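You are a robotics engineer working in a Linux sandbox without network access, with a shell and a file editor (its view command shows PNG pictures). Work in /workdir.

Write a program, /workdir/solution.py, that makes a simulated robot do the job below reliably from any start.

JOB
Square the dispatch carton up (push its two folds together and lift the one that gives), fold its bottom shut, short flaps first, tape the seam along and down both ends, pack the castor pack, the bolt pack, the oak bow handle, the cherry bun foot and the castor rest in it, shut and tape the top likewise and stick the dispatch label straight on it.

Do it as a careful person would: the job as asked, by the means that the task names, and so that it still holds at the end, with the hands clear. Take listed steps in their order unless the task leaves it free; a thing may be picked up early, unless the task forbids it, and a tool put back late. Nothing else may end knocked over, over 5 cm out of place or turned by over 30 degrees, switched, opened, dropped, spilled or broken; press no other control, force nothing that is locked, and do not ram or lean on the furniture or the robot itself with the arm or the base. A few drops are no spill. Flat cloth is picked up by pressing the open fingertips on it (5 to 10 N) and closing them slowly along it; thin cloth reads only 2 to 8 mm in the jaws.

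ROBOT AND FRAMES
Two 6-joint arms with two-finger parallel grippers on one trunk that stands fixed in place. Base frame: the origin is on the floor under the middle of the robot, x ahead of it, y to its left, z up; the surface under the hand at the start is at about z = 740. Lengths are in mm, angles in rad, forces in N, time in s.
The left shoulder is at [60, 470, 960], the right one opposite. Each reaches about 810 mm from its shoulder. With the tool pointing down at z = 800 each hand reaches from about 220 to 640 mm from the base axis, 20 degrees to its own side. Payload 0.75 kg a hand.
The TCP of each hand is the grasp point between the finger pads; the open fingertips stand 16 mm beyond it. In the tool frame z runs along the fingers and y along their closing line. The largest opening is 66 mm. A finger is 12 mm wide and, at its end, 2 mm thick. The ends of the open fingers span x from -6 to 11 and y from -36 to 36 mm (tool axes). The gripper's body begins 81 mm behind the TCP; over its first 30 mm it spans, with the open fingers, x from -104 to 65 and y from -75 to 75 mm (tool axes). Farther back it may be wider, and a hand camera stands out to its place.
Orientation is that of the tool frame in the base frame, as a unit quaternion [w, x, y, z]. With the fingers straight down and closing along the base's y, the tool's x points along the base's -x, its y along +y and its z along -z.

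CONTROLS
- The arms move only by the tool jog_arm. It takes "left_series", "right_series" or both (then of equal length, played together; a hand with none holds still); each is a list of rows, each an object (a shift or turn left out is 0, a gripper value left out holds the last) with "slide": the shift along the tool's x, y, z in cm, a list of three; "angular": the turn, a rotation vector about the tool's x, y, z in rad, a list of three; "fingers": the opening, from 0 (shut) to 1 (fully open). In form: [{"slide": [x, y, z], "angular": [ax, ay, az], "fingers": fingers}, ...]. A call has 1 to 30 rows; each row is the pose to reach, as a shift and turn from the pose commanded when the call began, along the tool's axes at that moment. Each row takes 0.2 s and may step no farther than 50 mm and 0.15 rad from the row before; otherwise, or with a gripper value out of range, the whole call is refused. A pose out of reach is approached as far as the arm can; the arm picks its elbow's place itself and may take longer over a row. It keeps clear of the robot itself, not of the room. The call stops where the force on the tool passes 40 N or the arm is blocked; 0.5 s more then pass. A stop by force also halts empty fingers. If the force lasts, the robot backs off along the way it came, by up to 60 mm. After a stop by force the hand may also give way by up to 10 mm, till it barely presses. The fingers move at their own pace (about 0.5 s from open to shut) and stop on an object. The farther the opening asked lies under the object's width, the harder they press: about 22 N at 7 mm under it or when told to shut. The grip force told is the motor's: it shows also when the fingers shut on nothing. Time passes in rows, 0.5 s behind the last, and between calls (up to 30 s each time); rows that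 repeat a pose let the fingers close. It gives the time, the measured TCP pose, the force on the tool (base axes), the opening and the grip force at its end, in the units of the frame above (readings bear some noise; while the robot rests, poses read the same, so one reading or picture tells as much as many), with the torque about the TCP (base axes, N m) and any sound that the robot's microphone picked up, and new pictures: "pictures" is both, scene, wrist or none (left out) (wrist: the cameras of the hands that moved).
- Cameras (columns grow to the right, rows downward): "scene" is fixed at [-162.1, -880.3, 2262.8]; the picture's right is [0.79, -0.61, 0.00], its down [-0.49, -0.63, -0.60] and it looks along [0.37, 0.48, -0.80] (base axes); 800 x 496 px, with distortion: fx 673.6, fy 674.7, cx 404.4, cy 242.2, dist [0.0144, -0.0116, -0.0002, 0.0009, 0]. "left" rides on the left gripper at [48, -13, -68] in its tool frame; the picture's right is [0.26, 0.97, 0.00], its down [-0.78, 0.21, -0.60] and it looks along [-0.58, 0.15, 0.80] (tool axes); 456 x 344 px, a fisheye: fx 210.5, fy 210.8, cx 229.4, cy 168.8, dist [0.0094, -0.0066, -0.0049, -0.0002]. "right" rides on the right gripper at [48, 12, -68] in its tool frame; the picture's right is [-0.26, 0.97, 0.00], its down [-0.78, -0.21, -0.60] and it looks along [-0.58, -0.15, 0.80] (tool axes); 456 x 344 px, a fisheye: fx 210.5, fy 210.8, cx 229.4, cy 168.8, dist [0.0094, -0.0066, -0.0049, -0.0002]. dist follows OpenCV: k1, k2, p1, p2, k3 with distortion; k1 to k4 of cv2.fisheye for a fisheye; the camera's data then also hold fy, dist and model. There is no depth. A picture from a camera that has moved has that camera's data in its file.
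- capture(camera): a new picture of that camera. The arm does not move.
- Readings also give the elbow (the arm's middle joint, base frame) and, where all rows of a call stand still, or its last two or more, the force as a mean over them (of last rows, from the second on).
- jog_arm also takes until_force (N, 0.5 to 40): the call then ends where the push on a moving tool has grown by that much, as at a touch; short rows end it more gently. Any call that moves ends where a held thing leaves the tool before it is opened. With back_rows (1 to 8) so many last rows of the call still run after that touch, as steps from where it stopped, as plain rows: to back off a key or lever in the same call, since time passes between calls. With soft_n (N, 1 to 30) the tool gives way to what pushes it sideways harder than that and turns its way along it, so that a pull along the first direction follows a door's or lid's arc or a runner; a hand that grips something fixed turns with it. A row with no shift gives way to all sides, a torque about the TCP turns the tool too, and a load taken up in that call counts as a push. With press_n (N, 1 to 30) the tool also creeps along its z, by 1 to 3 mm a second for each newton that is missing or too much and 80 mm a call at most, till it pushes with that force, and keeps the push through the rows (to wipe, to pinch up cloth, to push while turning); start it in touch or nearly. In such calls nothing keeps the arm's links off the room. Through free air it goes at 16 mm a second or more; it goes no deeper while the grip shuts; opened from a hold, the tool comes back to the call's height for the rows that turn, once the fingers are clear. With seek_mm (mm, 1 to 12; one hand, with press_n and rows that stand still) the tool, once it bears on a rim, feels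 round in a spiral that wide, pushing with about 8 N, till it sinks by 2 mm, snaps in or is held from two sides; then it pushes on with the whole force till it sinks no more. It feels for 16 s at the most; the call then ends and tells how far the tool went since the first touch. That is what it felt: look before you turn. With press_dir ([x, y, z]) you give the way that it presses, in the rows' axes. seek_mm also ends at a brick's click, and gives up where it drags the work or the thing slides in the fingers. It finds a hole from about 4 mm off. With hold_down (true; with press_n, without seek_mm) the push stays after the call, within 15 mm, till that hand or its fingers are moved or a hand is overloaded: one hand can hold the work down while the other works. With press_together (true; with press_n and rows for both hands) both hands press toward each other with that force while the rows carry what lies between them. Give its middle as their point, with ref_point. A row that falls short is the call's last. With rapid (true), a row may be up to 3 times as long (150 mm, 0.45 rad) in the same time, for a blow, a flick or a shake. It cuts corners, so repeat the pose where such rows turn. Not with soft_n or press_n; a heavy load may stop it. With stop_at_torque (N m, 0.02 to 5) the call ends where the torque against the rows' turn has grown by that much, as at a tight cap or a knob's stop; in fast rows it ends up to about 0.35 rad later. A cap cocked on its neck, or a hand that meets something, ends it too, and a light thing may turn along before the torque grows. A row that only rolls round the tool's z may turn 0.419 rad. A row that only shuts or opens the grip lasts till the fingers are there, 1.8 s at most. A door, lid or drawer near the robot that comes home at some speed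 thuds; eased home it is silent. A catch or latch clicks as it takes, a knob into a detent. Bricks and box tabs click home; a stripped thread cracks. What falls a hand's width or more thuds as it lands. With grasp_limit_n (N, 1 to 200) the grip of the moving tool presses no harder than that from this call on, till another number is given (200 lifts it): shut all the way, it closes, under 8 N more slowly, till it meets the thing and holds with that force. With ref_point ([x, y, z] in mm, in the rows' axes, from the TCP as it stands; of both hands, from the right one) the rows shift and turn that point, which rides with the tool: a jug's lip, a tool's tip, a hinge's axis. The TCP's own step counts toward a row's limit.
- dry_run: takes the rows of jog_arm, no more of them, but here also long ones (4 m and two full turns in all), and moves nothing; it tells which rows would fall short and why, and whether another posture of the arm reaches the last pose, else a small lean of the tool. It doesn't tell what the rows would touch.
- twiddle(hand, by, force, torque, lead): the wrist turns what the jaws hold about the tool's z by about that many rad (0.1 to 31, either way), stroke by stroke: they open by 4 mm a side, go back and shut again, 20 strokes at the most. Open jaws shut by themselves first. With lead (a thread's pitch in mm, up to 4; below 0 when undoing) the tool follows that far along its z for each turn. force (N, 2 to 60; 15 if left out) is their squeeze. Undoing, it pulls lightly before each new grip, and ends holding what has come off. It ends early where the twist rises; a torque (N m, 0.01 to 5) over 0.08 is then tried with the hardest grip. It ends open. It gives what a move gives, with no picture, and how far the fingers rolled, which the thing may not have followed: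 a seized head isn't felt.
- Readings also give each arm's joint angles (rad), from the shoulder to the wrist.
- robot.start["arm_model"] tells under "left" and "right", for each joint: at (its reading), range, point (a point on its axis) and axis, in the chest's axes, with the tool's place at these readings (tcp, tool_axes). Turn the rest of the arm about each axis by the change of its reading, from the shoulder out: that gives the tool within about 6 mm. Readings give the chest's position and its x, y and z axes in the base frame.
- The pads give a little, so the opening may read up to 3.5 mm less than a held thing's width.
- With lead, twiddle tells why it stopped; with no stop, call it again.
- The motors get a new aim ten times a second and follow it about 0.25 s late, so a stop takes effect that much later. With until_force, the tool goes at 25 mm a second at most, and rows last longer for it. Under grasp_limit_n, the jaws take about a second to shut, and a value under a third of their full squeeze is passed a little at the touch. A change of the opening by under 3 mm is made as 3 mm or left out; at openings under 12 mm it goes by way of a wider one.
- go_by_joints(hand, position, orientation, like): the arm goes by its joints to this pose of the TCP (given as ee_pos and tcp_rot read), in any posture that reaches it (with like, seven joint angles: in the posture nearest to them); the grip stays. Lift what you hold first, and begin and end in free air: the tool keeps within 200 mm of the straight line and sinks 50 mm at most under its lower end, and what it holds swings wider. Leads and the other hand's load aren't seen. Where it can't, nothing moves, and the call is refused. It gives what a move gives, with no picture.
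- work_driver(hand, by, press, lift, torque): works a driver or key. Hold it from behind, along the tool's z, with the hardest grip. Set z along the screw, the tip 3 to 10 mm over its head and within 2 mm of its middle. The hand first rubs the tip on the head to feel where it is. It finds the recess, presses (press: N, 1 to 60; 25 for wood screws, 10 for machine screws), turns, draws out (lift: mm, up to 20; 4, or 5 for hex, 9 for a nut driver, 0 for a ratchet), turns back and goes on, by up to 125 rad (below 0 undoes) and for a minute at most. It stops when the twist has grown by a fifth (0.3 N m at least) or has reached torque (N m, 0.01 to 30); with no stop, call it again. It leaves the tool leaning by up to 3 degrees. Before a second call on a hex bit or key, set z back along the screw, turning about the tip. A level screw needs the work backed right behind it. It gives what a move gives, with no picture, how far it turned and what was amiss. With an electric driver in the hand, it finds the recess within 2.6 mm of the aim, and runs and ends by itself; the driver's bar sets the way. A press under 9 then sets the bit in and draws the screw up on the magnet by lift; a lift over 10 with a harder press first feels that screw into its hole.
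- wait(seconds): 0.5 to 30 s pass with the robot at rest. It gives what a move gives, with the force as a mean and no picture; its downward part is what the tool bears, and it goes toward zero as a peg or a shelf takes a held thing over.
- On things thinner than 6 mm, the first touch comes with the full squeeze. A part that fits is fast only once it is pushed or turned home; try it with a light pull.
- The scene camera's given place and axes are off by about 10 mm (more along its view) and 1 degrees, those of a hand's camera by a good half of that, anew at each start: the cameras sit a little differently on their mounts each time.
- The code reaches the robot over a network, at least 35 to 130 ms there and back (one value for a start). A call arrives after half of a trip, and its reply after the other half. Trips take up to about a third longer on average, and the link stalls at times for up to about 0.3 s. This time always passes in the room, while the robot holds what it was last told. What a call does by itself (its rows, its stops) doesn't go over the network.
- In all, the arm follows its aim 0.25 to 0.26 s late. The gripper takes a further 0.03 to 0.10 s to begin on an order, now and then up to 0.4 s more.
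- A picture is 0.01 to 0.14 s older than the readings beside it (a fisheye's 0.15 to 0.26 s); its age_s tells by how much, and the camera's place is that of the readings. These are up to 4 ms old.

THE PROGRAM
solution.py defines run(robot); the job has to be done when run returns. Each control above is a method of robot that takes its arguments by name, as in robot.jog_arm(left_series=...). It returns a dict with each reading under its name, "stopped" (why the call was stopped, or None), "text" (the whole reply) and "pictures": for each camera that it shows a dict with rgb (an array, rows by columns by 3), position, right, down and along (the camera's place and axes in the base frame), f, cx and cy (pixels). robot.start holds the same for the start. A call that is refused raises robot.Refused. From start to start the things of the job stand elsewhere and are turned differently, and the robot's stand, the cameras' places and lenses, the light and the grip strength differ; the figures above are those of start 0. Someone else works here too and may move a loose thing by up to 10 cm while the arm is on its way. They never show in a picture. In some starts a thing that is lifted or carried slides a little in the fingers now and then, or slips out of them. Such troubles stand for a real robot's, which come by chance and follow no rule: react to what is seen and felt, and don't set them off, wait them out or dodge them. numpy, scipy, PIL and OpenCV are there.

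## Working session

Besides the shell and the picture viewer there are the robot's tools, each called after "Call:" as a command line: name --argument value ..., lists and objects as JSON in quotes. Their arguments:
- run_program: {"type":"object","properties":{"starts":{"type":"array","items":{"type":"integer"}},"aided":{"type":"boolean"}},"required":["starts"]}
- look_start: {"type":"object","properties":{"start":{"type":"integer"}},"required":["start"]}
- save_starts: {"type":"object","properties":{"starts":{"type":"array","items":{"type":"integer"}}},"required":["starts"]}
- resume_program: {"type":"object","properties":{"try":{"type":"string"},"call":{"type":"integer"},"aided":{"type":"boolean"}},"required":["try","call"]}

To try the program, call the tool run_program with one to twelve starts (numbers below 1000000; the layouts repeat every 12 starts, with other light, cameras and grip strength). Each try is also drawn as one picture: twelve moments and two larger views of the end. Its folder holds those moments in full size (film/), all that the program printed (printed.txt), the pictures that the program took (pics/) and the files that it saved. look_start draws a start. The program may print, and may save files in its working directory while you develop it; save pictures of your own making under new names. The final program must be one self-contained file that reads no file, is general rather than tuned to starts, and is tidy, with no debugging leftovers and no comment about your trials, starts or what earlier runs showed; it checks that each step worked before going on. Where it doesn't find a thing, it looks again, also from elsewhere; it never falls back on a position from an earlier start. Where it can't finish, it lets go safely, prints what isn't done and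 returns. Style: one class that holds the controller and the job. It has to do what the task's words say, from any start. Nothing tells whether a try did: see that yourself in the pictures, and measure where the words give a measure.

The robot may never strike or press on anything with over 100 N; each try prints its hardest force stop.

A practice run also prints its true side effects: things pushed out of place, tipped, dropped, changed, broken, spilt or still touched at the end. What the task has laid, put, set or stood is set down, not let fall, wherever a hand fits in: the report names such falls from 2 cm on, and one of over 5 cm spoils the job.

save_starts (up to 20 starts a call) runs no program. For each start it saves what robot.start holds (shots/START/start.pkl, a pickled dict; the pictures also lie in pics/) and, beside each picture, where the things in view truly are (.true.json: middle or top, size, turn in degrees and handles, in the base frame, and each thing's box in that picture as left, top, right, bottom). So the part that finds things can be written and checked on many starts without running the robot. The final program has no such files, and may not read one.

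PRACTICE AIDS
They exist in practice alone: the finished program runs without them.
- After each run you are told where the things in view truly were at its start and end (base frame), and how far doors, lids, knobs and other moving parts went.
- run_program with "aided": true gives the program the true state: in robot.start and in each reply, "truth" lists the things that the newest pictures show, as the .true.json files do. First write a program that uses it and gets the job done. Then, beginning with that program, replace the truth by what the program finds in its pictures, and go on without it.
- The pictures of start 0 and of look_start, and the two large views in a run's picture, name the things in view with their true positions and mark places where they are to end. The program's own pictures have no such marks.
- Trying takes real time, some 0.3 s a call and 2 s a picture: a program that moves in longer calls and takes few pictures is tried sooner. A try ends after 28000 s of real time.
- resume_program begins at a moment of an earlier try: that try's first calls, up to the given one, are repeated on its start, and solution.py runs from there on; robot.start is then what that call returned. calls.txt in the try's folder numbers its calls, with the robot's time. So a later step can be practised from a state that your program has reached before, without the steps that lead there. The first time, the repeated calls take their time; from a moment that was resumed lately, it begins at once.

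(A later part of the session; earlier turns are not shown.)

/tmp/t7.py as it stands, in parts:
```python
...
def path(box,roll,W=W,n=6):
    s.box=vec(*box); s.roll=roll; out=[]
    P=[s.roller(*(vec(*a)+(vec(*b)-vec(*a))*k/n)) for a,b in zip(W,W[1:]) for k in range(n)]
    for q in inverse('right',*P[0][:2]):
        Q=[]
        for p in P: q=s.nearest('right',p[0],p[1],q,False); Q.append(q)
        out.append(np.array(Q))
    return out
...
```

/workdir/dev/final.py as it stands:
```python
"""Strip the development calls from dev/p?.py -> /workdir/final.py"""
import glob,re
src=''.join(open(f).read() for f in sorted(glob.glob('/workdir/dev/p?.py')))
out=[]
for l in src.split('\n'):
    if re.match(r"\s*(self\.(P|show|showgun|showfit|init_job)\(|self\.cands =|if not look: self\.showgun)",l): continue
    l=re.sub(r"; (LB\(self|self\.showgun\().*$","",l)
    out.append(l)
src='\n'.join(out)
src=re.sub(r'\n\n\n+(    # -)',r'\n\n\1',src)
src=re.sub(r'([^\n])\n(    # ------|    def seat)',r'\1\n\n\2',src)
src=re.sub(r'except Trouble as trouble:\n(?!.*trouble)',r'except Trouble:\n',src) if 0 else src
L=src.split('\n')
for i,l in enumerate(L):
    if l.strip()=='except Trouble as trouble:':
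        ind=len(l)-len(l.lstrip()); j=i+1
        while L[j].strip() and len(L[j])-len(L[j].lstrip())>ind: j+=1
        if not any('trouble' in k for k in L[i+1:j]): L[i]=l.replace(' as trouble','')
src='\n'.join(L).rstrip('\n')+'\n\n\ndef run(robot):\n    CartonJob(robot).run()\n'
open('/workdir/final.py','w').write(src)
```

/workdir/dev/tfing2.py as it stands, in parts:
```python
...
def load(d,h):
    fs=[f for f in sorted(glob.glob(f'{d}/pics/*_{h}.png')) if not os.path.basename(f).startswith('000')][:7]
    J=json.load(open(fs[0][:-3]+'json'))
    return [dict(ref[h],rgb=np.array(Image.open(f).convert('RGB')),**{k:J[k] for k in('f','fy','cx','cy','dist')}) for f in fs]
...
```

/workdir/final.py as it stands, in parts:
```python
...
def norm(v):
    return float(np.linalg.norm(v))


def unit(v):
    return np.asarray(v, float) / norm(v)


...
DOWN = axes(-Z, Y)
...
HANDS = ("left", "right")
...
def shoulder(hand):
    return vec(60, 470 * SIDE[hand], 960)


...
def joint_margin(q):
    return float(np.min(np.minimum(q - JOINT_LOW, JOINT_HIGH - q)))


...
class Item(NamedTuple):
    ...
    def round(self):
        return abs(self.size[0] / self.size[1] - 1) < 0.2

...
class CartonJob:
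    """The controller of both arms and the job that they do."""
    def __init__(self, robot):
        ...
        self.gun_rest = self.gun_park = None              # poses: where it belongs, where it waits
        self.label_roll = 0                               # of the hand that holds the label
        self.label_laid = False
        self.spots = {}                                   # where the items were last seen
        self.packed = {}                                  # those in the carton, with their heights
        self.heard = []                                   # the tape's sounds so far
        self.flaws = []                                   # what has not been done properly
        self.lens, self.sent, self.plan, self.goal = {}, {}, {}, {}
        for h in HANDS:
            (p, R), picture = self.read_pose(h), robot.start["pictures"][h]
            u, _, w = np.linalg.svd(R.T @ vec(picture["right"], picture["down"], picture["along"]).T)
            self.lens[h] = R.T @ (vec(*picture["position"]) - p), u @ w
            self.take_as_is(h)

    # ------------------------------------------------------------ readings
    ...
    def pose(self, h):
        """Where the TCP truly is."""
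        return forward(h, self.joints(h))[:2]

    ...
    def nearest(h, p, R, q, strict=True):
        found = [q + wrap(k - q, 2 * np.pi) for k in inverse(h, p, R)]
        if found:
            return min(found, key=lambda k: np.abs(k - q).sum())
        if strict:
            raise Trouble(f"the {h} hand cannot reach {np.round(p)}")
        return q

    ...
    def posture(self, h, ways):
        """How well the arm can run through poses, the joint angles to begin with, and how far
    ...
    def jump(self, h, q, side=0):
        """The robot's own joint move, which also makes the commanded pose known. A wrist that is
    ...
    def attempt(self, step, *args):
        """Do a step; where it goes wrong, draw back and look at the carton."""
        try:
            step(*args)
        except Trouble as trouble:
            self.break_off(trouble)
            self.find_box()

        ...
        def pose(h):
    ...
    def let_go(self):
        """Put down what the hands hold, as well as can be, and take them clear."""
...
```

```bash
cd /workdir; python3 - <<'E'
import sys
sys.path.insert(0,'/workdir/dev'); from ed import *
sub('p2','''        for h in HANDS:
            with suppress(Trouble):
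                self.jump(h, self.posture(h, [(self.pose(h)[0] + 30 * Z, DOWN)])[1])
''','''        for h in HANDS:
            p = self.pose(h)[0]
            inward = unit((shoulder(h) - p) * (1, 1, 0))
            with suppress(Trouble):
                self.jump(h, self.nearest(h, p + 30 * (Z + inward), DOWN, self.plan[h]))
''')
sub('p8','''            except Trouble as trouble:
                self.let_go()
''','''            except Exception as trouble:      # whatever stops the job, the hands have to let go
                self.let_go()
''')
E
sed -n 25,60p dev/p5.py; python3 dev/final.py && cp final.py solution.py && cp final.py keep/final_v9.py; awk 'length>120' solution.py | wc -l; diff keep/final_v8.py keep/final_v9.py; python3 -m pyflakes solution.py 2>&1 | head
cat > /tmp/chk2.py <<'E'
import sys,pickle,glob,numpy as np
sys.path.insert(0,'/workdir'); import solution as S
class R: pass
worst=[]
for d in sorted(glob.glob('shots/*'),key=lambda s:int(s.split('/')[1])):
    r=R(); r.start=pickle.load(open(d+'/start.pkl','rb')); j=S.CartonJob(r)
    for h in S.HANDS:
        p=j.pose(h)[0]; t=p+30*(S.Z+S.unit((S.shoulder(h)-p)*(1,1,0)))
        q=j.nearest(h,t,S.DOWN,j.plan[h]); q2=j.posture(h,[(t,S.DOWN)])[1]
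        worst.append((round(S.UPPER_ARM+S.FOREARM-S.norm(t-S.HAND*S.DOWN[:,2]-S.shoulder(h))),round(S.joint_margin(q),2),round(np.abs(q-q2).max(),3),d,h))
print(sorted(worst)[:5], max(w[2] for w in worst))
E
python3 /tmp/chk2.py
```

```text
        """Where the gun lies; after a fall it may point any way."""
        return self.find_thing("tape gun", gun_solids, TAN, ((450, -350), (540, -330), (380, -400), (480, -480)),
                               turns=(0, 90, -90, 180) if self.gun_rest else (0,))

    def gun_ways(self, gun):
        """The poses that grip the lying gun's handle and raise it. Held level it would droop in a
        weak grip, so its nose stays on the table till it points well down. Close to the shoulder
        there is no room for the hand to lean far."""
        def ways(turn):
            C, back = Rz(gun[2] + turn), max(-60, gun[0] - 450)
            lean = np.clip((norm(gun[:2] - shoulder("right")[:2]) - 200) / 3.3, 10, 33)
            return [(vec(*gun[:2], TABLE) + C @ vec(-back * pitch / 50, 0, 186 * sind(pitch) + 23 * cosd(pitch) + up),
                     C @ leaning(0, lean - pitch, 180))
                    for pitch, up in [*((p, 0) for p in range(0, 51, 5)), (50, 100)]]

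        def merit(turn):
            _, q, margin = self.posture("right", ways(turn)[::-1])
            return min(0.1, margin) - abs(turn) / 1000 - (q is None or q[4] < 0)

        return ways(max(range(-16, 9, 4), key=merit))

    def take_gun(self):
        h, gun = "right", self.find_gun()
        ways = self.gun_ways(gun)
        self.P('   room', gap(ways[0][0] + HAND_OUTLINE @ ways[0][1].T, self.box, self.bulk), self.posture(h, ways)[2])
        if self.gun_rest and (gap(ways[0][0] + HAND_OUTLINE @ ways[0][1].T, self.box, self.bulk) < -15
                              or self.posture(h, ways)[2] < -0.03):
            raise Trouble("the tape gun has fallen where the hand cannot take it")
        self.swing({h: [(ways[0][0] + 130 * Z - 30 * X, ways[0][1], 48), *ways]}, hold=1)
        for up in (68, 0):
            cam = self.sight(h)
            seen, share = self.locate([cam], gun_solids, gun, TAN, 30, 0)
            handle = project(cam, lying([np.outer(range(-60, 1, 6), X)], seen, TABLE + 46)[0])
            red = np.median(sample(tinted(cam["rgb"], CRIMSON), handle))
            self.P('   near', seen - gun, share, red)
            if share < 0.45 or red < 45 or norm(seen[:2] - gun[:2]) > 15:
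0
908a909,910
>             p = self.pose(h)[0]
>             inward = unit((shoulder(h) - p) * (1, 1, 0))
910c912
<                 self.jump(h, self.posture(h, [(self.pose(h)[0] + 30 * Z, DOWN)])[1])
---
>                 self.jump(h, self.nearest(h, p + 30 * (Z + inward), DOWN, self.plan[h]))
1917c1919
<             except Trouble as trouble:
---
>             except Exception as trouble:      # whatever stops the job, the hands have to let go
python3.13: No module named pyflakes
[(23, 0.29, np.float64(0.0), 'shots/160', 'right'), (24, 0.3, np.float64(0.0), 'shots/163', 'right'), (35, 0.39, np.float64(0.0), 'shots/4', 'right'), (40, 0.51, np.float64(0.0), 'shots/7', 'right'), (40, 0.53, np.float64(0.0), 'shots/0', 'right')] 0.0
```

Call:
run_program --starts '[160,163,180,181,182,183,184,185,186,187,188,189]'

```text
start 160: the program ran to its end; ended at 963 s after 495 calls; force stops 0; side effects: none; picture: runs/130_start160/film.png
truly, at the start (base frame, mm): dispatch carton middle [408.0, 36.0, 742.0], turned -96.0 degrees; castor pack middle [517.0, 269.0, 757.0], turned 110.0 degrees; dispatch carton inside top [363.0, 40.0, 828.0], turned -96.0 degrees; bolt pack middle [626.0, 336.0, 755.0], turned -111.0 degrees; oak bow handle middle [408.0, 376.0, 755.0], turned 41.0 degrees; cherry bun foot middle [358.0, 230.0, 759.0], turned 155.0 degrees; castor rest middle [265.0, 303.0, 749.0], turned -136.0 degrees; dispatch label middle [411.0, -520.0, 815.0], turned -85.0 degrees; dispatch carton back bottom flap middle [297.0, -123.0, 752.0], turned to 0.0 degrees (shut 90.0, open 0.0); dispatch carton front bottom flap middle [314.0, 46.0, 742.0], turned to 0.0 degrees (shut 90.0, open 0.0); dispatch carton left bottom flap middle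 [322.0, 80.0, 749.0], turned to 0.0 degrees (shut 90.0, open 0.0); dispatch carton back wall middle [390.0, -133.0, 752.0], turned to 178.0 degrees (shut 90.0, open 0.0); dispatch carton left wall middle [411.0, 71.0, 749.0], turned to 2.0 degrees (shut 90.0, open 0.0); dispatch carton back top flap middle [483.0, -143.0, 752.0], turned to 0.0 degrees (shut 90.0, open 0.0); dispatch carton front top flap middle [501.0, 26.0, 742.0], turned to 0.0 degrees (shut 90.0, open 0.0); dispatch carton left top flap middle [501.0, 61.0, 749.0], turned to 0.0 degrees (shut 90.0, open 0.0)
truly, at the end (base frame, mm): dispatch carton middle [479.0, 18.0, 792.0], turned -45.0 degrees; dispatch label middle [388.0, -75.0, 845.0], turned 46.0 degrees; dispatch carton back top flap middle [386.0, -74.0, 843.0], turned to 90.2 degrees (shut 90.0, open 0.0); dispatch carton front top flap middle [448.0, -12.0, 843.0], turned to 90.2 degrees (shut 90.0, open 0.0); dispatch carton left top flap middle [362.0, 13.0, 839.0], turned to 89.9 degrees (shut 90.0, open 0.0); dispatch carton right top flap middle [472.0, -99.0, 839.0], turned to 89.9 degrees (shut 90.0, open 0.0); dispatch carton back wall middle [356.0, -104.0, 792.0], turned to 90.2 degrees (shut 90.0, open 0.0); dispatch carton left wall middle [332.0, 44.0, 792.0], turned to 89.8 degrees (shut 90.0, open 0.0); dispatch carton right wall middle [503.0, -130.0, 792.0], turned to 89.8 degrees (shut 90.0, open 0.0); red tape gun middle [435.0, -353.0, 769.0], turned -6.0 degrees; leaflet middle [742.0, -98.0, 873.0], turned -88.0 degrees; label feeder middle [437.0, -517.0, 777.0], turned -85.0 degrees
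truly, parts that move: dispatch carton back bottom flap turns from 90 (shut) to 0 (open) degrees: 0 at the start, -1.5 to 90.3 on the way, 90 at the end; dispatch carton front bottom flap turns from 90 (shut) to 0 (open) degrees: 0 at the start, -1.4 to 90.3 on the way, 90 at the end; dispatch carton left bottom flap turns from 90 (shut) to 0 (open) degrees: 0 at the start, 0 to 147.6 on the way, 89.7 at the end; dispatch carton back wall turns from 90 (shut) to 0 (open) degrees: 178 at the start, 45 to 178 on the way, 90.2 at the end; dispatch carton left wall turns from 90 (shut) to 0 (open) degrees: 2 at the start, 2 to 135 on the way, 89.8 at the end; dispatch carton back top flap turns from 90 (shut) to 0 (open) degrees: 0 at the start, -1.7 to 90.3 on the way, 90.2 at the end; dispatch carton front top flap turns from 90 (shut) to 0 (open) degrees: 0 at the start, 0 to 90.3 on the way, 90.2 at the end; dispatch carton left top flap turns from 90 (shut) to 0 (open) degrees: 0 at the start, 0 to 145.1 on the way, 89.9 at the end
Setback at 423 s: the bolt pack is not where it was.
Setback at 547 s: the castor rest is not where it was.
Setback at 576 s: a move ended early: stopped in row 5 (left hand): the held thing left the tool; the commanded pose is now the measured one.
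The carton is packed, taped and labelled.

start 163: the program ran to its end; ended at 787 s after 391 calls; force stops 0; side effects: none; picture: runs/130_start163/film.png
truly, at the start (base frame, mm): dispatch carton middle [386.0, 64.0, 742.0], turned -89.0 degrees; castor pack middle [464.0, 357.0, 757.0], turned 163.0 degrees; dispatch carton inside top [342.0, 64.0, 828.0], turned -89.0 degrees; bolt pack middle [363.0, 249.0, 755.0], turned 115.0 degrees; oak bow handle middle [298.0, 413.0, 755.0], turned -171.0 degrees; cherry bun foot middle [489.0, 244.0, 759.0], turned -170.0 degrees; castor rest middle [571.0, 243.0, 749.0], turned 67.0 degrees; dispatch label middle [606.0, -395.0, 815.0], turned -95.0 degrees; dispatch carton back bottom flap middle [295.0, -107.0, 752.0], turned to 0.0 degrees (shut 90.0, open 0.0); dispatch carton front bottom flap middle [292.0, 63.0, 742.0], turned to 0.0 degrees (shut 90.0, open 0.0); dispatch carton left bottom flap middle [296.0, 98.0, 749.0], turned to 0.0 degrees (shut 90.0, open 0.0); dispatch carton back wall middle [389.0, -105.0, 752.0], turned to 178.0 degrees (shut 90.0, open 0.0); dispatch carton right bottom flap middle [299.0, -142.0, 745.0], turned to -0.0 degrees (shut 90.0, open 0.0); dispatch carton left wall middle [386.0, 100.0, 749.0], turned to 2.0 degrees (shut 90.0, open 0.0); dispatch carton right wall middle [389.0, -141.0, 745.0], turned to 2.0 degrees (shut 90.0, open 0.0); dispatch carton left top flap middle [476.0, 101.0, 749.0], turned to 0.0 degrees (shut 90.0, open 0.0)
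truly, at the end (base frame, mm): dispatch carton middle [473.0, 9.0, 792.0], turned -46.0 degrees; dispatch label middle [383.0, -84.0, 845.0], turned 45.0 degrees; dispatch carton back top flap middle [382.0, -84.0, 843.0], turned to 90.2 degrees (shut 90.0, open 0.0); dispatch carton front top flap middle [442.0, -21.0, 843.0], turned to 90.2 degrees (shut 90.0, open 0.0); dispatch carton left top flap middle [358.0, 4.0, 839.0], turned to 89.9 degrees (shut 90.0, open 0.0); dispatch carton right top flap middle [467.0, -110.0, 839.0], turned to 89.9 degrees (shut 90.0, open 0.0); dispatch carton back wall middle [351.0, -115.0, 792.0], turned to 91.2 degrees (shut 90.0, open 0.0); dispatch carton left wall middle [327.0, 35.0, 792.0], turned to 88.8 degrees (shut 90.0, open 0.0); dispatch carton right wall middle [497.0, -140.0, 792.0], turned to 88.8 degrees (shut 90.0, open 0.0); red tape gun middle [387.0, -314.0, 769.0], turned -8.0 degrees; label feeder middle [632.0, -397.0, 777.0], turned -95.0 degrees; leaflet middle [766.0, -96.0, 873.0], turned -89.0 degrees
truly, parts that move: dispatch carton back bottom flap turns from 90 (shut) to 0 (open) degrees: 0 at the start, -1.1 to 90.3 on the way, 90 at the end; dispatch carton front bottom flap turns from 90 (shut) to 0 (open) degrees: 0 at the start, -1.4 to 90.3 on the way, 90 at the end; dispatch carton left bottom flap turns from 90 (shut) to 0 (open) degrees: 0 at the start, 0 to 148.4 on the way, 89.7 at the end; dispatch carton back wall turns from 90 (shut) to 0 (open) degrees: 178 at the start, 45 to 178 on the way, 91.2 at the end; dispatch carton right bottom flap turns from 90 (shut) to 0 (open) degrees: -0 at the start, -0 to 147.9 on the way, 89.7 at the end; dispatch carton left wall turns from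 90 (shut) to 0 (open) degrees: 2 at the start, 2 to 135 on the way, 88.8 at the end; dispatch carton right wall turns from 90 (shut) to 0 (open) degrees: 2 at the start, 2 to 135 on the way, 88.8 at the end; dispatch carton left top flap turns from 90 (shut) to 0 (open) degrees: 0 at the start, 0 to 147.1 on the way, 89.9 at the end
The carton is packed, taped and labelled.

start 180: the program ran to its end; ended at 793 s after 399 calls; force stops 0; side effects: none; picture: runs/130_start180/film.png
truly, at the start (base frame, mm): dispatch carton middle [472.0, 57.0, 742.0], turned -105.0 degrees; castor pack middle [459.0, 400.0, 757.0], turned 156.0 degrees; dispatch carton inside top [429.0, 69.0, 828.0], turned -105.0 degrees; bolt pack middle [564.0, 266.0, 755.0], turned -123.0 degrees; oak bow handle middle [423.0, 285.0, 755.0], turned 104.0 degrees; cherry bun foot middle [670.0, 282.0, 759.0], turned -176.0 degrees; castor rest middle [324.0, 364.0, 749.0], turned -139.0 degrees; dispatch label middle [463.0, -498.0, 815.0], turned -86.0 degrees; dispatch carton back bottom flap middle [336.0, -81.0, 752.0], turned to 0.0 degrees (shut 90.0, open 0.0); dispatch carton back wall middle [427.0, -106.0, 752.0], turned to 178.0 degrees (shut 90.0, open 0.0); dispatch carton front bottom flap middle [382.0, 82.0, 742.0], turned to 0.0 degrees (shut 90.0, open 0.0); dispatch carton back top flap middle [517.0, -131.0, 752.0], turned to 0.0 degrees (shut 90.0, open 0.0); dispatch carton left bottom flap middle [395.0, 115.0, 749.0], turned to 0.0 degrees (shut 90.0, open 0.0); dispatch carton left wall middle [481.0, 91.0, 749.0], turned to 2.0 degrees (shut 90.0, open 0.0); dispatch carton front top flap middle [562.0, 32.0, 742.0], turned to 0.0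 degrees (shut 90.0, open 0.0); dispatch carton left top flap middle [568.0, 67.0, 749.0], turned to 0.0 degrees (shut 90.0, open 0.0)
truly, at the end (base frame, mm): dispatch carton middle [476.0, 9.0, 792.0], turned -46.0 degrees; dispatch label middle [382.0, -79.0, 845.0], turned 45.0 degrees; dispatch carton back top flap middle [380.0, -79.0, 843.0], turned to 90.2 degrees (shut 90.0, open 0.0); dispatch carton front top flap middle [445.0, -21.0, 843.0], turned to 90.2 degrees (shut 90.0, open 0.0); dispatch carton left top flap middle [357.0, 6.0, 839.0], turned to 89.9 degrees (shut 90.0, open 0.0); dispatch carton right top flap middle [468.0, -105.0, 839.0], turned to 89.9 degrees (shut 90.0, open 0.0); dispatch carton back wall middle [349.0, -109.0, 792.0], turned to 88.7 degrees (shut 90.0, open 0.0); dispatch carton left wall middle [327.0, 37.0, 792.0], turned to 91.3 degrees (shut 90.0, open 0.0); dispatch carton right wall middle [498.0, -137.0, 792.0], turned to 91.3 degrees (shut 90.0, open 0.0); red tape gun middle [539.0, -316.0, 769.0], turned 0.0 degrees; label feeder middle [489.0, -496.0, 777.0], turned -86.0 degrees
truly, parts that move: dispatch carton back bottom flap turns from 90 (shut) to 0 (open) degrees: 0 at the start, -1.5 to 90.3 on the way, 90 at the end; dispatch carton back wall turns from 90 (shut) to 0 (open) degrees: 178 at the start, 45 to 178 on the way, 88.7 at the end; dispatch carton front bottom flap turns from 90 (shut) to 0 (open) degrees: 0 at the start, -1.4 to 90.3 on the way, 90 at the end; dispatch carton back top flap turns from 90 (shut) to 0 (open) degrees: 0 at the start, -1.5 to 90.3 on the way, 90.2 at the end; dispatch carton left bottom flap turns from 90 (shut) to 0 (open) degrees: 0 at the start, 0 to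 147.7 on the way, 89.7 at the end; dispatch carton left wall turns from 90 (shut) to 0 (open) degrees: 2 at the start, 2 to 135 on the way, 91.3 at the end; dispatch carton front top flap turns from 90 (shut) to 0 (open) degrees: 0 at the start, 0 to 90.3 on the way, 90.2 at the end; dispatch carton left top flap turns from 90 (shut) to 0 (open) degrees: 0 at the start, 0 to 147.1 on the way, 89.9 at the end
The carton is packed, taped and labelled.

start 181: the program ran to its end; ended at 788 s after 397 calls; force stops 0; side effects: none; picture: runs/130_start181/film.png
truly, at the start (base frame, mm): dispatch carton middle [424.0, 24.0, 742.0], turned -74.0 degrees; castor pack middle [605.0, 327.0, 757.0], turned 137.0 degrees; dispatch carton inside top [381.0, 11.0, 828.0], turned -74.0 degrees; bolt pack middle [493.0, 248.0, 755.0], turned 21.0 degrees; oak bow handle middle [442.0, 413.0, 755.0], turned 50.0 degrees; cherry bun foot middle [310.0, 375.0, 759.0], turned -11.0 degrees; castor rest middle [387.0, 275.0, 749.0], turned 28.0 degrees; dispatch label middle [418.0, -533.0, 815.0], turned -76.0 degrees; dispatch carton front bottom flap middle [334.0, -3.0, 742.0], turned to 0.0 degrees (shut 90.0, open 0.0); dispatch carton left bottom flap middle [328.0, 32.0, 749.0], turned to 0.0 degrees (shut 90.0, open 0.0); dispatch carton back bottom flap middle [382.0, -166.0, 752.0], turned to 0.0 degrees (shut 90.0, open 0.0); dispatch carton left wall middle [414.0, 58.0, 749.0], turned to 2.0 degrees (shut 90.0, open 0.0); dispatch carton back wall middle [472.0, -139.0, 752.0], turned to 178.0 degrees (shut 90.0, open 0.0); dispatch carton right bottom flap middle [396.0, -198.0, 745.0], turned to -0.0 degrees (shut 90.0, open 0.0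); dispatch carton right wall middle [482.0, -173.0, 745.0], turned to 2.0 degrees (shut 90.0, open 0.0); dispatch carton left top flap middle [500.0, 83.0, 749.0], turned to 0.0 degrees (shut 90.0, open 0.0)
truly, at the end (base frame, mm): dispatch carton middle [469.0, 8.0, 792.0], turned -46.0 degrees; dispatch label middle [379.0, -86.0, 845.0], turned 44.0 degrees; dispatch carton back top flap middle [377.0, -85.0, 843.0], turned to 90.2 degrees (shut 90.0, open 0.0); dispatch carton front top flap middle [438.0, -22.0, 843.0], turned to 90.2 degrees (shut 90.0, open 0.0); dispatch carton left top flap middle [353.0, 3.0, 839.0], turned to 89.9 degrees (shut 90.0, open 0.0); dispatch carton right top flap middle [462.0, -110.0, 839.0], turned to 89.9 degrees (shut 90.0, open 0.0); dispatch carton back wall middle [346.0, -115.0, 792.0], turned to 91.0 degrees (shut 90.0, open 0.0); dispatch carton left wall middle [322.0, 34.0, 792.0], turned to 89.0 degrees (shut 90.0, open 0.0); dispatch carton right wall middle [493.0, -140.0, 792.0], turned to 89.0 degrees (shut 90.0, open 0.0); red tape gun middle [480.0, -344.0, 769.0], turned -1.0 degrees; label feeder middle [444.0, -527.0, 777.0], turned -76.0 degrees
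truly, parts that move: dispatch carton front bottom flap turns from 90 (shut) to 0 (open) degrees: 0 at the start, -0.2 to 90.3 on the way, 90 at the end; dispatch carton left bottom flap turns from 90 (shut) to 0 (open) degrees: 0 at the start, 0 to 148.1 on the way, 89.7 at the end; dispatch carton back bottom flap turns from 90 (shut) to 0 (open) degrees: 0 at the start, 0 to 90.3 on the way, 90 at the end; dispatch carton left wall turns from 90 (shut) to 0 (open) degrees: 2 at the start, 2 to 135 on the way, 89 at the end; dispatch carton back wall turns from 90 (shut) to 0 (open) degrees: 178 at the start, 45 to 178 on the way, 91 at the end; dispatch carton right bottom flap turns from 90 (shut) to 0 (open) degrees: -0 at the start, -0 to 147.6 on the way, 89.7 at the end; dispatch carton right wall turns from 90 (shut) to 0 (open) degrees: 2 at the start, 2 to 135 on the way, 89 at the end; dispatch carton left top flap turns from 90 (shut) to 0 (open) degrees: 0 at the start, 0 to 147.1 on the way, 89.9 at the end
The carton is packed, taped and labelled.

start 182: the program ran to its end; ended at 751 s after 390 calls; force stops 0; side effects: none; picture: runs/130_start182/film.png
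truly, at the start (base frame, mm): castor pack middle [547.0, 270.0, 757.0], turned 10.0 degrees; dispatch carton inside top [460.0, 31.0, 828.0], turned -106.0 degrees; bolt pack middle [555.0, 386.0, 755.0], turned 56.0 degrees; oak bow handle middle [428.0, 295.0, 755.0], turned -97.0 degrees; cherry bun foot middle [360.0, 216.0, 759.0], turned -51.0 degrees; castor rest middle [354.0, 338.0, 749.0], turned 138.0 degrees; dispatch label middle [678.0, -512.0, 815.0], turned -82.0 degrees; dispatch carton back bottom flap middle [365.0, -118.0, 752.0], turned to 0.0 degrees (shut 90.0, open 0.0); dispatch carton left bottom flap middle [426.0, 77.0, 749.0], turned to 0.0 degrees (shut 90.0, open 0.0); dispatch carton back wall middle [455.0, -145.0, 752.0], turned to 178.0 degrees (shut 90.0, open 0.0); dispatch carton front bottom flap middle [413.0, 45.0, 742.0], turned to 0.0 degrees (shut 90.0, open 0.0); dispatch carton left wall middle [513.0, 52.0, 749.0], turned to 2.0 degrees (shut 90.0, open 0.0); dispatch carton back top flap middle [545.0, -171.0, 752.0], turned to 0.0 degrees (shut 90.0, open 0.0); dispatch carton front top flap middle [593.0, -8.0, 742.0], turned to 0.0 degrees (shut 90.0, open 0.0); dispatch carton left top flap middle [599.0, 26.0, 749.0], turned to 0.0 degrees (shut 90.0, open 0.0); red tape gun middle [566.0, -341.0, 769.0], turned -7.0 degrees
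truly, at the end (base frame, mm): dispatch carton middle [473.0, 9.0, 792.0], turned -45.0 degrees; dispatch label middle [378.0, -79.0, 845.0], turned 45.0 degrees; dispatch carton back top flap middle [378.0, -81.0, 843.0], turned to 90.2 degrees (shut 90.0, open 0.0); dispatch carton left top flap middle [354.0, 4.0, 839.0], turned to 89.9 degrees (shut 90.0, open 0.0); dispatch carton front top flap middle [442.0, -22.0, 843.0], turned to 90.2 degrees (shut 90.0, open 0.0); dispatch carton right top flap middle [466.0, -106.0, 839.0], turned to 89.9 degrees (shut 90.0, open 0.0); dispatch carton back wall middle [348.0, -112.0, 792.0], turned to 89.0 degrees (shut 90.0, open 0.0); dispatch carton left wall middle [324.0, 35.0, 792.0], turned to 91.0 degrees (shut 90.0, open 0.0); dispatch carton right wall middle [496.0, -138.0, 792.0], turned to 91.0 degrees (shut 90.0, open 0.0); red tape gun middle [559.0, -339.0, 769.0], turned -6.0 degrees
truly, parts that move: dispatch carton back bottom flap turns from 90 (shut) to 0 (open) degrees: 0 at the start, -1.5 to 90.3 on the way, 90 at the end; dispatch carton left bottom flap turns from 90 (shut) to 0 (open) degrees: 0 at the start, 0 to 147.3 on the way, 89.7 at the end; dispatch carton back wall turns from 90 (shut) to 0 (open) degrees: 178 at the start, 45 to 178 on the way, 89 at the end; dispatch carton front bottom flap turns from 90 (shut) to 0 (open) degrees: 0 at the start, -1.4 to 90.3 on the way, 90 at the end; dispatch carton left wall turns from 90 (shut) to 0 (open) degrees: 2 at the start, 2 to 135 on the way, 91 at the end; dispatch carton back top flap turns from 90 (shut) to 0 (open) degrees: 0 at the start, -1.5 to 90.3 on the way, 90.2 at the end; dispatch carton front top flap turns from 90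 (shut) to 0 (open) degrees: 0 at the start, 0 to 90.3 on the way, 90.2 at the end; dispatch carton left top flap turns from 90 (shut) to 0 (open) degrees: 0 at the start, 0 to 147.1 on the way, 89.9 at the end
The carton is packed, taped and labelled.

start 183: the program ran to its end; ended at 790 s after 403 calls; force stops 0; side effects: none; picture: runs/130_start183/film.png
truly, at the start (base frame, mm): castor pack middle [647.0, 286.0, 757.0], turned -155.0 degrees; dispatch carton inside top [449.0, 32.0, 828.0], turned -111.0 degrees; bolt pack middle [469.0, 291.0, 755.0], turned 47.0 degrees; oak bow handle middle [533.0, 409.0, 755.0], turned 169.0 degrees; cherry bun foot middle [372.0, 220.0, 759.0], turned -95.0 degrees; castor rest middle [377.0, 318.0, 749.0], turned 26.0 degrees; dispatch label middle [580.0, -527.0, 815.0], turned -94.0 degrees; dispatch carton back bottom flap middle [342.0, -108.0, 752.0], turned to 0.0 degrees (shut 90.0, open 0.0); dispatch carton back wall middle [429.0, -142.0, 752.0], turned to 178.0 degrees (shut 90.0, open 0.0); dispatch carton front bottom flap middle [403.0, 50.0, 742.0], turned to 0.0 degrees (shut 90.0, open 0.0); dispatch carton left bottom flap middle [420.0, 81.0, 749.0], turned to 0.0 degrees (shut 90.0, open 0.0); dispatch carton left wall middle [503.0, 49.0, 749.0], turned to 2.0 degrees (shut 90.0, open 0.0); dispatch carton back top flap middle [517.0, -176.0, 752.0], turned to 0.0 degrees (shut 90.0, open 0.0); dispatch carton front top flap middle [578.0, -18.0, 742.0], turned to 0.0 degrees (shut 90.0, open 0.0); dispatch carton left top flap middle [587.0, 16.0, 749.0], turned to 0.0 degrees (shut 90.0, open 0.0)
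truly, at the end (base frame, mm): dispatch carton middle [471.0, 10.0, 792.0], turned -45.0 degrees; dispatch label middle [382.0, -88.0, 845.0], turned 46.0 degrees; dispatch carton back top flap middle [380.0, -84.0, 843.0], turned to 90.2 degrees (shut 90.0, open 0.0); dispatch carton left top flap middle [355.0, 4.0, 839.0], turned to 89.9 degrees (shut 90.0, open 0.0); dispatch carton front top flap middle [441.0, -20.0, 843.0], turned to 90.2 degrees (shut 90.0, open 0.0); dispatch carton right top flap middle [466.0, -107.0, 839.0], turned to 89.9 degrees (shut 90.0, open 0.0); dispatch carton back wall middle [350.0, -114.0, 792.0], turned to 90.5 degrees (shut 90.0, open 0.0); dispatch carton left wall middle [324.0, 34.0, 792.0], turned to 89.5 degrees (shut 90.0, open 0.0); dispatch carton right wall middle [497.0, -138.0, 792.0], turned to 89.5 degrees (shut 90.0, open 0.0); red tape gun middle [555.0, -370.0, 769.0], turned -4.0 degrees
truly, parts that move: dispatch carton back bottom flap turns from 90 (shut) to 0 (open) degrees: 0 at the start, -1.5 to 90.3 on the way, 90 at the end; dispatch carton back wall turns from 90 (shut) to 0 (open) degrees: 178 at the start, 45 to 178 on the way, 90.5 at the end; dispatch carton front bottom flap turns from 90 (shut) to 0 (open) degrees: 0 at the start, -1.4 to 90.3 on the way, 90 at the end; dispatch carton left bottom flap turns from 90 (shut) to 0 (open) degrees: 0 at the start, 0 to 148.4 on the way, 89.7 at the end; dispatch carton left wall turns from 90 (shut) to 0 (open) degrees: 2 at the start, 2 to 135 on the way, 89.5 at the end; dispatch carton back top flap turns from 90 (shut) to 0 (open) degrees: 0 at the start, -1.5 to 90.3 on the way, 90.2 at the end; dispatch carton front top flap turns from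 90 (shut) to 0 (open) degrees: 0 at the start, -0.3 to 90.3 on the way, 90.2 at the end; dispatch carton left top flap turns from 90 (shut) to 0 (open) degrees: 0 at the start, 0 to 147.1 on the way, 89.9 at the end
Setback at 495 s: the castor rest is not where it was.
The carton is packed, taped and labelled.

start 184: the program ran to its end; ended at 782 s after 404 calls; force stops 0; side effects: none; picture: runs/130_start184/film.png
truly, at the start (base frame, mm): dispatch carton middle [408.0, 36.0, 742.0], turned -96.0 degrees; castor pack middle [517.0, 269.0, 757.0], turned 110.0 degrees; dispatch carton inside top [363.0, 40.0, 828.0], turned -96.0 degrees; bolt pack middle [626.0, 336.0, 755.0], turned -111.0 degrees; oak bow handle middle [408.0, 375.0, 755.0], turned 41.0 degrees; cherry bun foot middle [358.0, 230.0, 759.0], turned 155.0 degrees; castor rest middle [265.0, 303.0, 749.0], turned -136.0 degrees; dispatch label middle [411.0, -520.0, 815.0], turned -85.0 degrees; dispatch carton left bottom flap middle [322.0, 80.0, 749.0], turned to 0.0 degrees (shut 90.0, open 0.0); dispatch carton left wall middle [411.0, 71.0, 749.0], turned to 2.0 degrees (shut 90.0, open 0.0); dispatch carton back bottom flap middle [297.0, -123.0, 752.0], turned to 0.0 degrees (shut 90.0, open 0.0); dispatch carton front bottom flap middle [314.0, 46.0, 742.0], turned to 0.0 degrees (shut 90.0, open 0.0); dispatch carton left top flap middle [501.0, 61.0, 749.0], turned to 0.0 degrees (shut 90.0, open 0.0); dispatch carton back wall middle [390.0, -133.0, 752.0], turned to 178.0 degrees (shut 90.0, open 0.0); dispatch carton front top flap middle [501.0, 26.0, 742.0], turned to 0.0 degrees (shut 90.0, open 0.0); dispatch carton back top flap middle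 [483.0, -143.0, 752.0], turned to 0.0 degrees (shut 90.0, open 0.0)
truly, at the end (base frame, mm): dispatch carton middle [479.0, 15.0, 792.0], turned -46.0 degrees; dispatch label middle [388.0, -78.0, 845.0], turned 44.0 degrees; dispatch carton back top flap middle [383.0, -73.0, 843.0], turned to 90.2 degrees (shut 90.0, open 0.0); dispatch carton left top flap middle [360.0, 11.0, 839.0], turned to 89.9 degrees (shut 90.0, open 0.0); dispatch carton front top flap middle [449.0, -15.0, 843.0], turned to 90.2 degrees (shut 90.0, open 0.0); dispatch carton right top flap middle [472.0, -99.0, 839.0], turned to 89.9 degrees (shut 90.0, open 0.0); dispatch carton back wall middle [352.0, -103.0, 792.0], turned to 88.2 degrees (shut 90.0, open 0.0); dispatch carton left wall middle [330.0, 43.0, 792.0], turned to 91.8 degrees (shut 90.0, open 0.0); dispatch carton right wall middle [501.0, -131.0, 792.0], turned to 91.8 degrees (shut 90.0, open 0.0); red tape gun middle [420.0, -353.0, 769.0], turned -7.0 degrees; leaflet middle [737.0, -100.0, 873.0], turned -89.0 degrees; label feeder middle [436.0, -518.0, 777.0], turned -85.0 degrees
truly, parts that move: dispatch carton left bottom flap turns from 90 (shut) to 0 (open) degrees: 0 at the start, 0 to 147.6 on the way, 89.7 at the end; dispatch carton left wall turns from 90 (shut) to 0 (open) degrees: 2 at the start, 2 to 135 on the way, 91.8 at the end; dispatch carton back bottom flap turns from 90 (shut) to 0 (open) degrees: 0 at the start, -1.5 to 90.3 on the way, 90 at the end; dispatch carton front bottom flap turns from 90 (shut) to 0 (open) degrees: 0 at the start, -1.4 to 90.3 on the way, 90 at the end; dispatch carton left top flap turns from 90 (shut) to 0 (open) degrees: 0 at the start, 0 to 147.1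 on the way, 89.9 at the end; dispatch carton back wall turns from 90 (shut) to 0 (open) degrees: 178 at the start, 45 to 178 on the way, 88.2 at the end; dispatch carton front top flap turns from 90 (shut) to 0 (open) degrees: 0 at the start, 0 to 90.3 on the way, 90.2 at the end; dispatch carton back top flap turns from 90 (shut) to 0 (open) degrees: 0 at the start, -1.5 to 90.3 on the way, 90.2 at the end
Setback at 491 s: the castor rest is not where it was.
The carton is packed, taped and labelled.

start 185: the program ran to its end; ended at 900 s after 448 calls; force stops 0; side effects: none; picture: runs/130_start185/film.png
truly, at the start (base frame, mm): dispatch carton middle [445.0, 53.0, 742.0], turned -92.0 degrees; castor pack middle [416.0, 231.0, 757.0], turned 28.0 degrees; dispatch carton inside top [401.0, 55.0, 828.0], turned -92.0 degrees; bolt pack middle [571.0, 263.0, 755.0], turned 15.0 degrees; oak bow handle middle [515.0, 415.0, 755.0], turned -36.0 degrees; cherry bun foot middle [645.0, 377.0, 759.0], turned -87.0 degrees; castor rest middle [375.0, 312.0, 749.0], turned -89.0 degrees; dispatch label middle [630.0, -521.0, 815.0], turned -92.0 degrees; dispatch carton back bottom flap middle [344.0, -113.0, 752.0], turned to 0.0 degrees (shut 90.0, open 0.0); dispatch carton back wall middle [438.0, -117.0, 752.0], turned to 178.0 degrees (shut 90.0, open 0.0); dispatch carton front bottom flap middle [352.0, 57.0, 742.0], turned to 0.0 degrees (shut 90.0, open 0.0); dispatch carton left bottom flap middle [357.0, 92.0, 749.0], turned to 0.0 degrees (shut 90.0, open 0.0); dispatch carton left wall middle [447.0, 88.0, 749.0], turned to 2.0 degrees (shut 90.0, open 0.0); dispatch carton back top flap middle [532.0, -121.0, 752.0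], turned to 0.0 degrees (shut 90.0, open 0.0); dispatch carton front top flap middle [539.0, 49.0, 742.0], turned to 0.0 degrees (shut 90.0, open 0.0); dispatch carton left top flap middle [537.0, 84.0, 749.0], turned to 0.0 degrees (shut 90.0, open 0.0)
truly, at the end (base frame, mm): dispatch carton middle [476.0, 14.0, 792.0], turned -46.0 degrees; dispatch label middle [378.0, -75.0, 845.0], turned 44.0 degrees; dispatch carton back top flap middle [380.0, -75.0, 843.0], turned to 90.1 degrees (shut 90.0, open 0.0); dispatch carton front top flap middle [444.0, -16.0, 843.0], turned to 90.0 degrees (shut 90.0, open 0.0); dispatch carton left top flap middle [358.0, 11.0, 839.0], turned to 89.9 degrees (shut 90.0, open 0.0); dispatch carton right top flap middle [467.0, -102.0, 839.0], turned to 89.9 degrees (shut 90.0, open 0.0); dispatch carton back wall middle [349.0, -105.0, 792.0], turned to 89.6 degrees (shut 90.0, open 0.0); dispatch carton left wall middle [328.0, 42.0, 792.0], turned to 90.4 degrees (shut 90.0, open 0.0); dispatch carton right wall middle [497.0, -133.0, 792.0], turned to 90.4 degrees (shut 90.0, open 0.0); red tape gun middle [486.0, -316.0, 769.0], turned 5.0 degrees; leaflet middle [801.0, 67.0, 873.0], turned -98.0 degrees
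truly, parts that move: dispatch carton back bottom flap turns from 90 (shut) to 0 (open) degrees: 0 at the start, -1.5 to 90.3 on the way, 90 at the end; dispatch carton back wall turns from 90 (shut) to 0 (open) degrees: 178 at the start, 45 to 178 on the way, 89.6 at the end; dispatch carton front bottom flap turns from 90 (shut) to 0 (open) degrees: 0 at the start, -1.4 to 90.3 on the way, 90 at the end; dispatch carton left bottom flap turns from 90 (shut) to 0 (open) degrees: 0 at the start, 0 to 148.3 on the way, 89.7 at the end; dispatch carton left wall turns from 90 (shut) to 0 (open) degrees: 2 at the start, 2 to 135 on the way, 90.4 at the end; dispatch carton back top flap turns from 90 (shut) to 0 (open) degrees: 0 at the start, -1.5 to 90.3 on the way, 90.1 at the end; dispatch carton front top flap turns from 90 (shut) to 0 (open) degrees: 0 at the start, -0.1 to 90.3 on the way, 90 at the end; dispatch carton left top flap turns from 90 (shut) to 0 (open) degrees: 0 at the start, 0 to 147.1 on the way, 89.9 at the end
Setback at 427 s: the bolt pack was not gripped properly.
Setback at 684 s: a move ended early: stopped in row 20 (right hand): the held thing left the tool; the commanded pose is now the measured one.
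The carton is packed, taped and labelled.

start 186: the program ran to its end; ended at 776 s after 397 calls; force stops 0; side effects: none; picture: runs/130_start186/film.png
truly, at the start (base frame, mm): castor pack middle [709.0, 243.0, 757.0], turned -111.0 degrees; dispatch carton inside top [445.0, 40.0, 828.0], turned -90.0 degrees; bolt pack middle [554.0, 308.0, 755.0], turned 55.0 degrees; oak bow handle middle [440.0, 267.0, 755.0], turned -149.0 degrees; cherry bun foot middle [407.0, 397.0, 759.0], turned -148.0 degrees; castor rest middle [327.0, 278.0, 749.0], turned -41.0 degrees; dispatch label middle [575.0, -490.0, 815.0], turned -90.0 degrees; dispatch carton back bottom flap middle [396.0, -130.0, 752.0], turned to 0.0 degrees (shut 90.0, open 0.0); dispatch carton right bottom flap middle [400.0, -165.0, 745.0], turned to -0.0 degrees (shut 90.0, open 0.0); dispatch carton front bottom flap middle [396.0, 40.0, 742.0], turned to 0.0 degrees (shut 90.0, open 0.0); dispatch carton left bottom flap middle [400.0, 75.0, 749.0], turned to 0.0 degrees (shut 90.0, open 0.0); dispatch carton back wall middle [490.0, -130.0, 752.0], turned to 178.0 degrees (shut 90.0, open 0.0); dispatch carton right wall middle [490.0, -165.0, 745.0], turned to 2.0 degrees (shut 90.0, open 0.0); dispatch carton left wall middle [490.0, 75.0, 749.0], turned to 2.0 degrees (shut 90.0, open 0.0); dispatch carton back top flap middle [584.0, -130.0, 752.0], turned to 0.0 degrees (shut 90.0, open 0.0); dispatch carton right top flap middle [580.0, -165.0, 745.0], turned to -0.0 degrees (shut 90.0, open 0.0)
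truly, at the end (base frame, mm): dispatch label middle [378.0, -80.0, 845.0], turned 44.0 degrees; dispatch carton back top flap middle [381.0, -86.0, 843.0], turned to 90.2 degrees (shut 90.0, open 0.0); dispatch carton front top flap middle [441.0, -22.0, 843.0], turned to 90.2 degrees (shut 90.0, open 0.0); dispatch carton left top flap middle [358.0, 4.0, 839.0], turned to 89.9 degrees (shut 90.0, open 0.0); dispatch carton right top flap middle [464.0, -112.0, 839.0], turned to 89.9 degrees (shut 90.0, open 0.0); dispatch carton back wall middle [350.0, -116.0, 792.0], turned to 91.9 degrees (shut 90.0, open 0.0); dispatch carton left wall middle [327.0, 34.0, 792.0], turned to 88.1 degrees (shut 90.0, open 0.0); dispatch carton right wall middle [495.0, -142.0, 792.0], turned to 88.1 degrees (shut 90.0, open 0.0); red tape gun middle [488.0, -350.0, 769.0], turned 1.0 degrees; label feeder middle [601.0, -490.0, 777.0], turned -90.0 degrees
truly, parts that move: dispatch carton back bottom flap turns from 90 (shut) to 0 (open) degrees: 0 at the start, 0 to 90.3 on the way, 90 at the end; dispatch carton right bottom flap turns from 90 (shut) to 0 (open) degrees: -0 at the start, -0 to 147 on the way, 89.7 at the end; dispatch carton front bottom flap turns from 90 (shut) to 0 (open) degrees: 0 at the start, -0.3 to 90.3 on the way, 90 at the end; dispatch carton left bottom flap turns from 90 (shut) to 0 (open) degrees: 0 at the start, 0 to 147.6 on the way, 89.7 at the end; dispatch carton back wall turns from 90 (shut) to 0 (open) degrees: 178 at the start, 45 to 178 on the way, 91.9 at the end; dispatch carton right wall turns from 90 (shut) to 0 (open) degrees: 2 at the start, 2 to 135 on the way, 88.1 at the end; dispatch carton left wall turns from 90 (shut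) to 0 (open) degrees: 2 at the start, 2 to 135 on the way, 88.1 at the end; dispatch carton back top flap turns from 90 (shut) to 0 (open) degrees: 0 at the start, -1.5 to 90.3 on the way, 90.2 at the end
The carton is packed, taped and labelled.

start 187: the program ran to its end; ended at 830 s after 421 calls; force stops 0; side effects: none; picture: runs/130_start187/film.png
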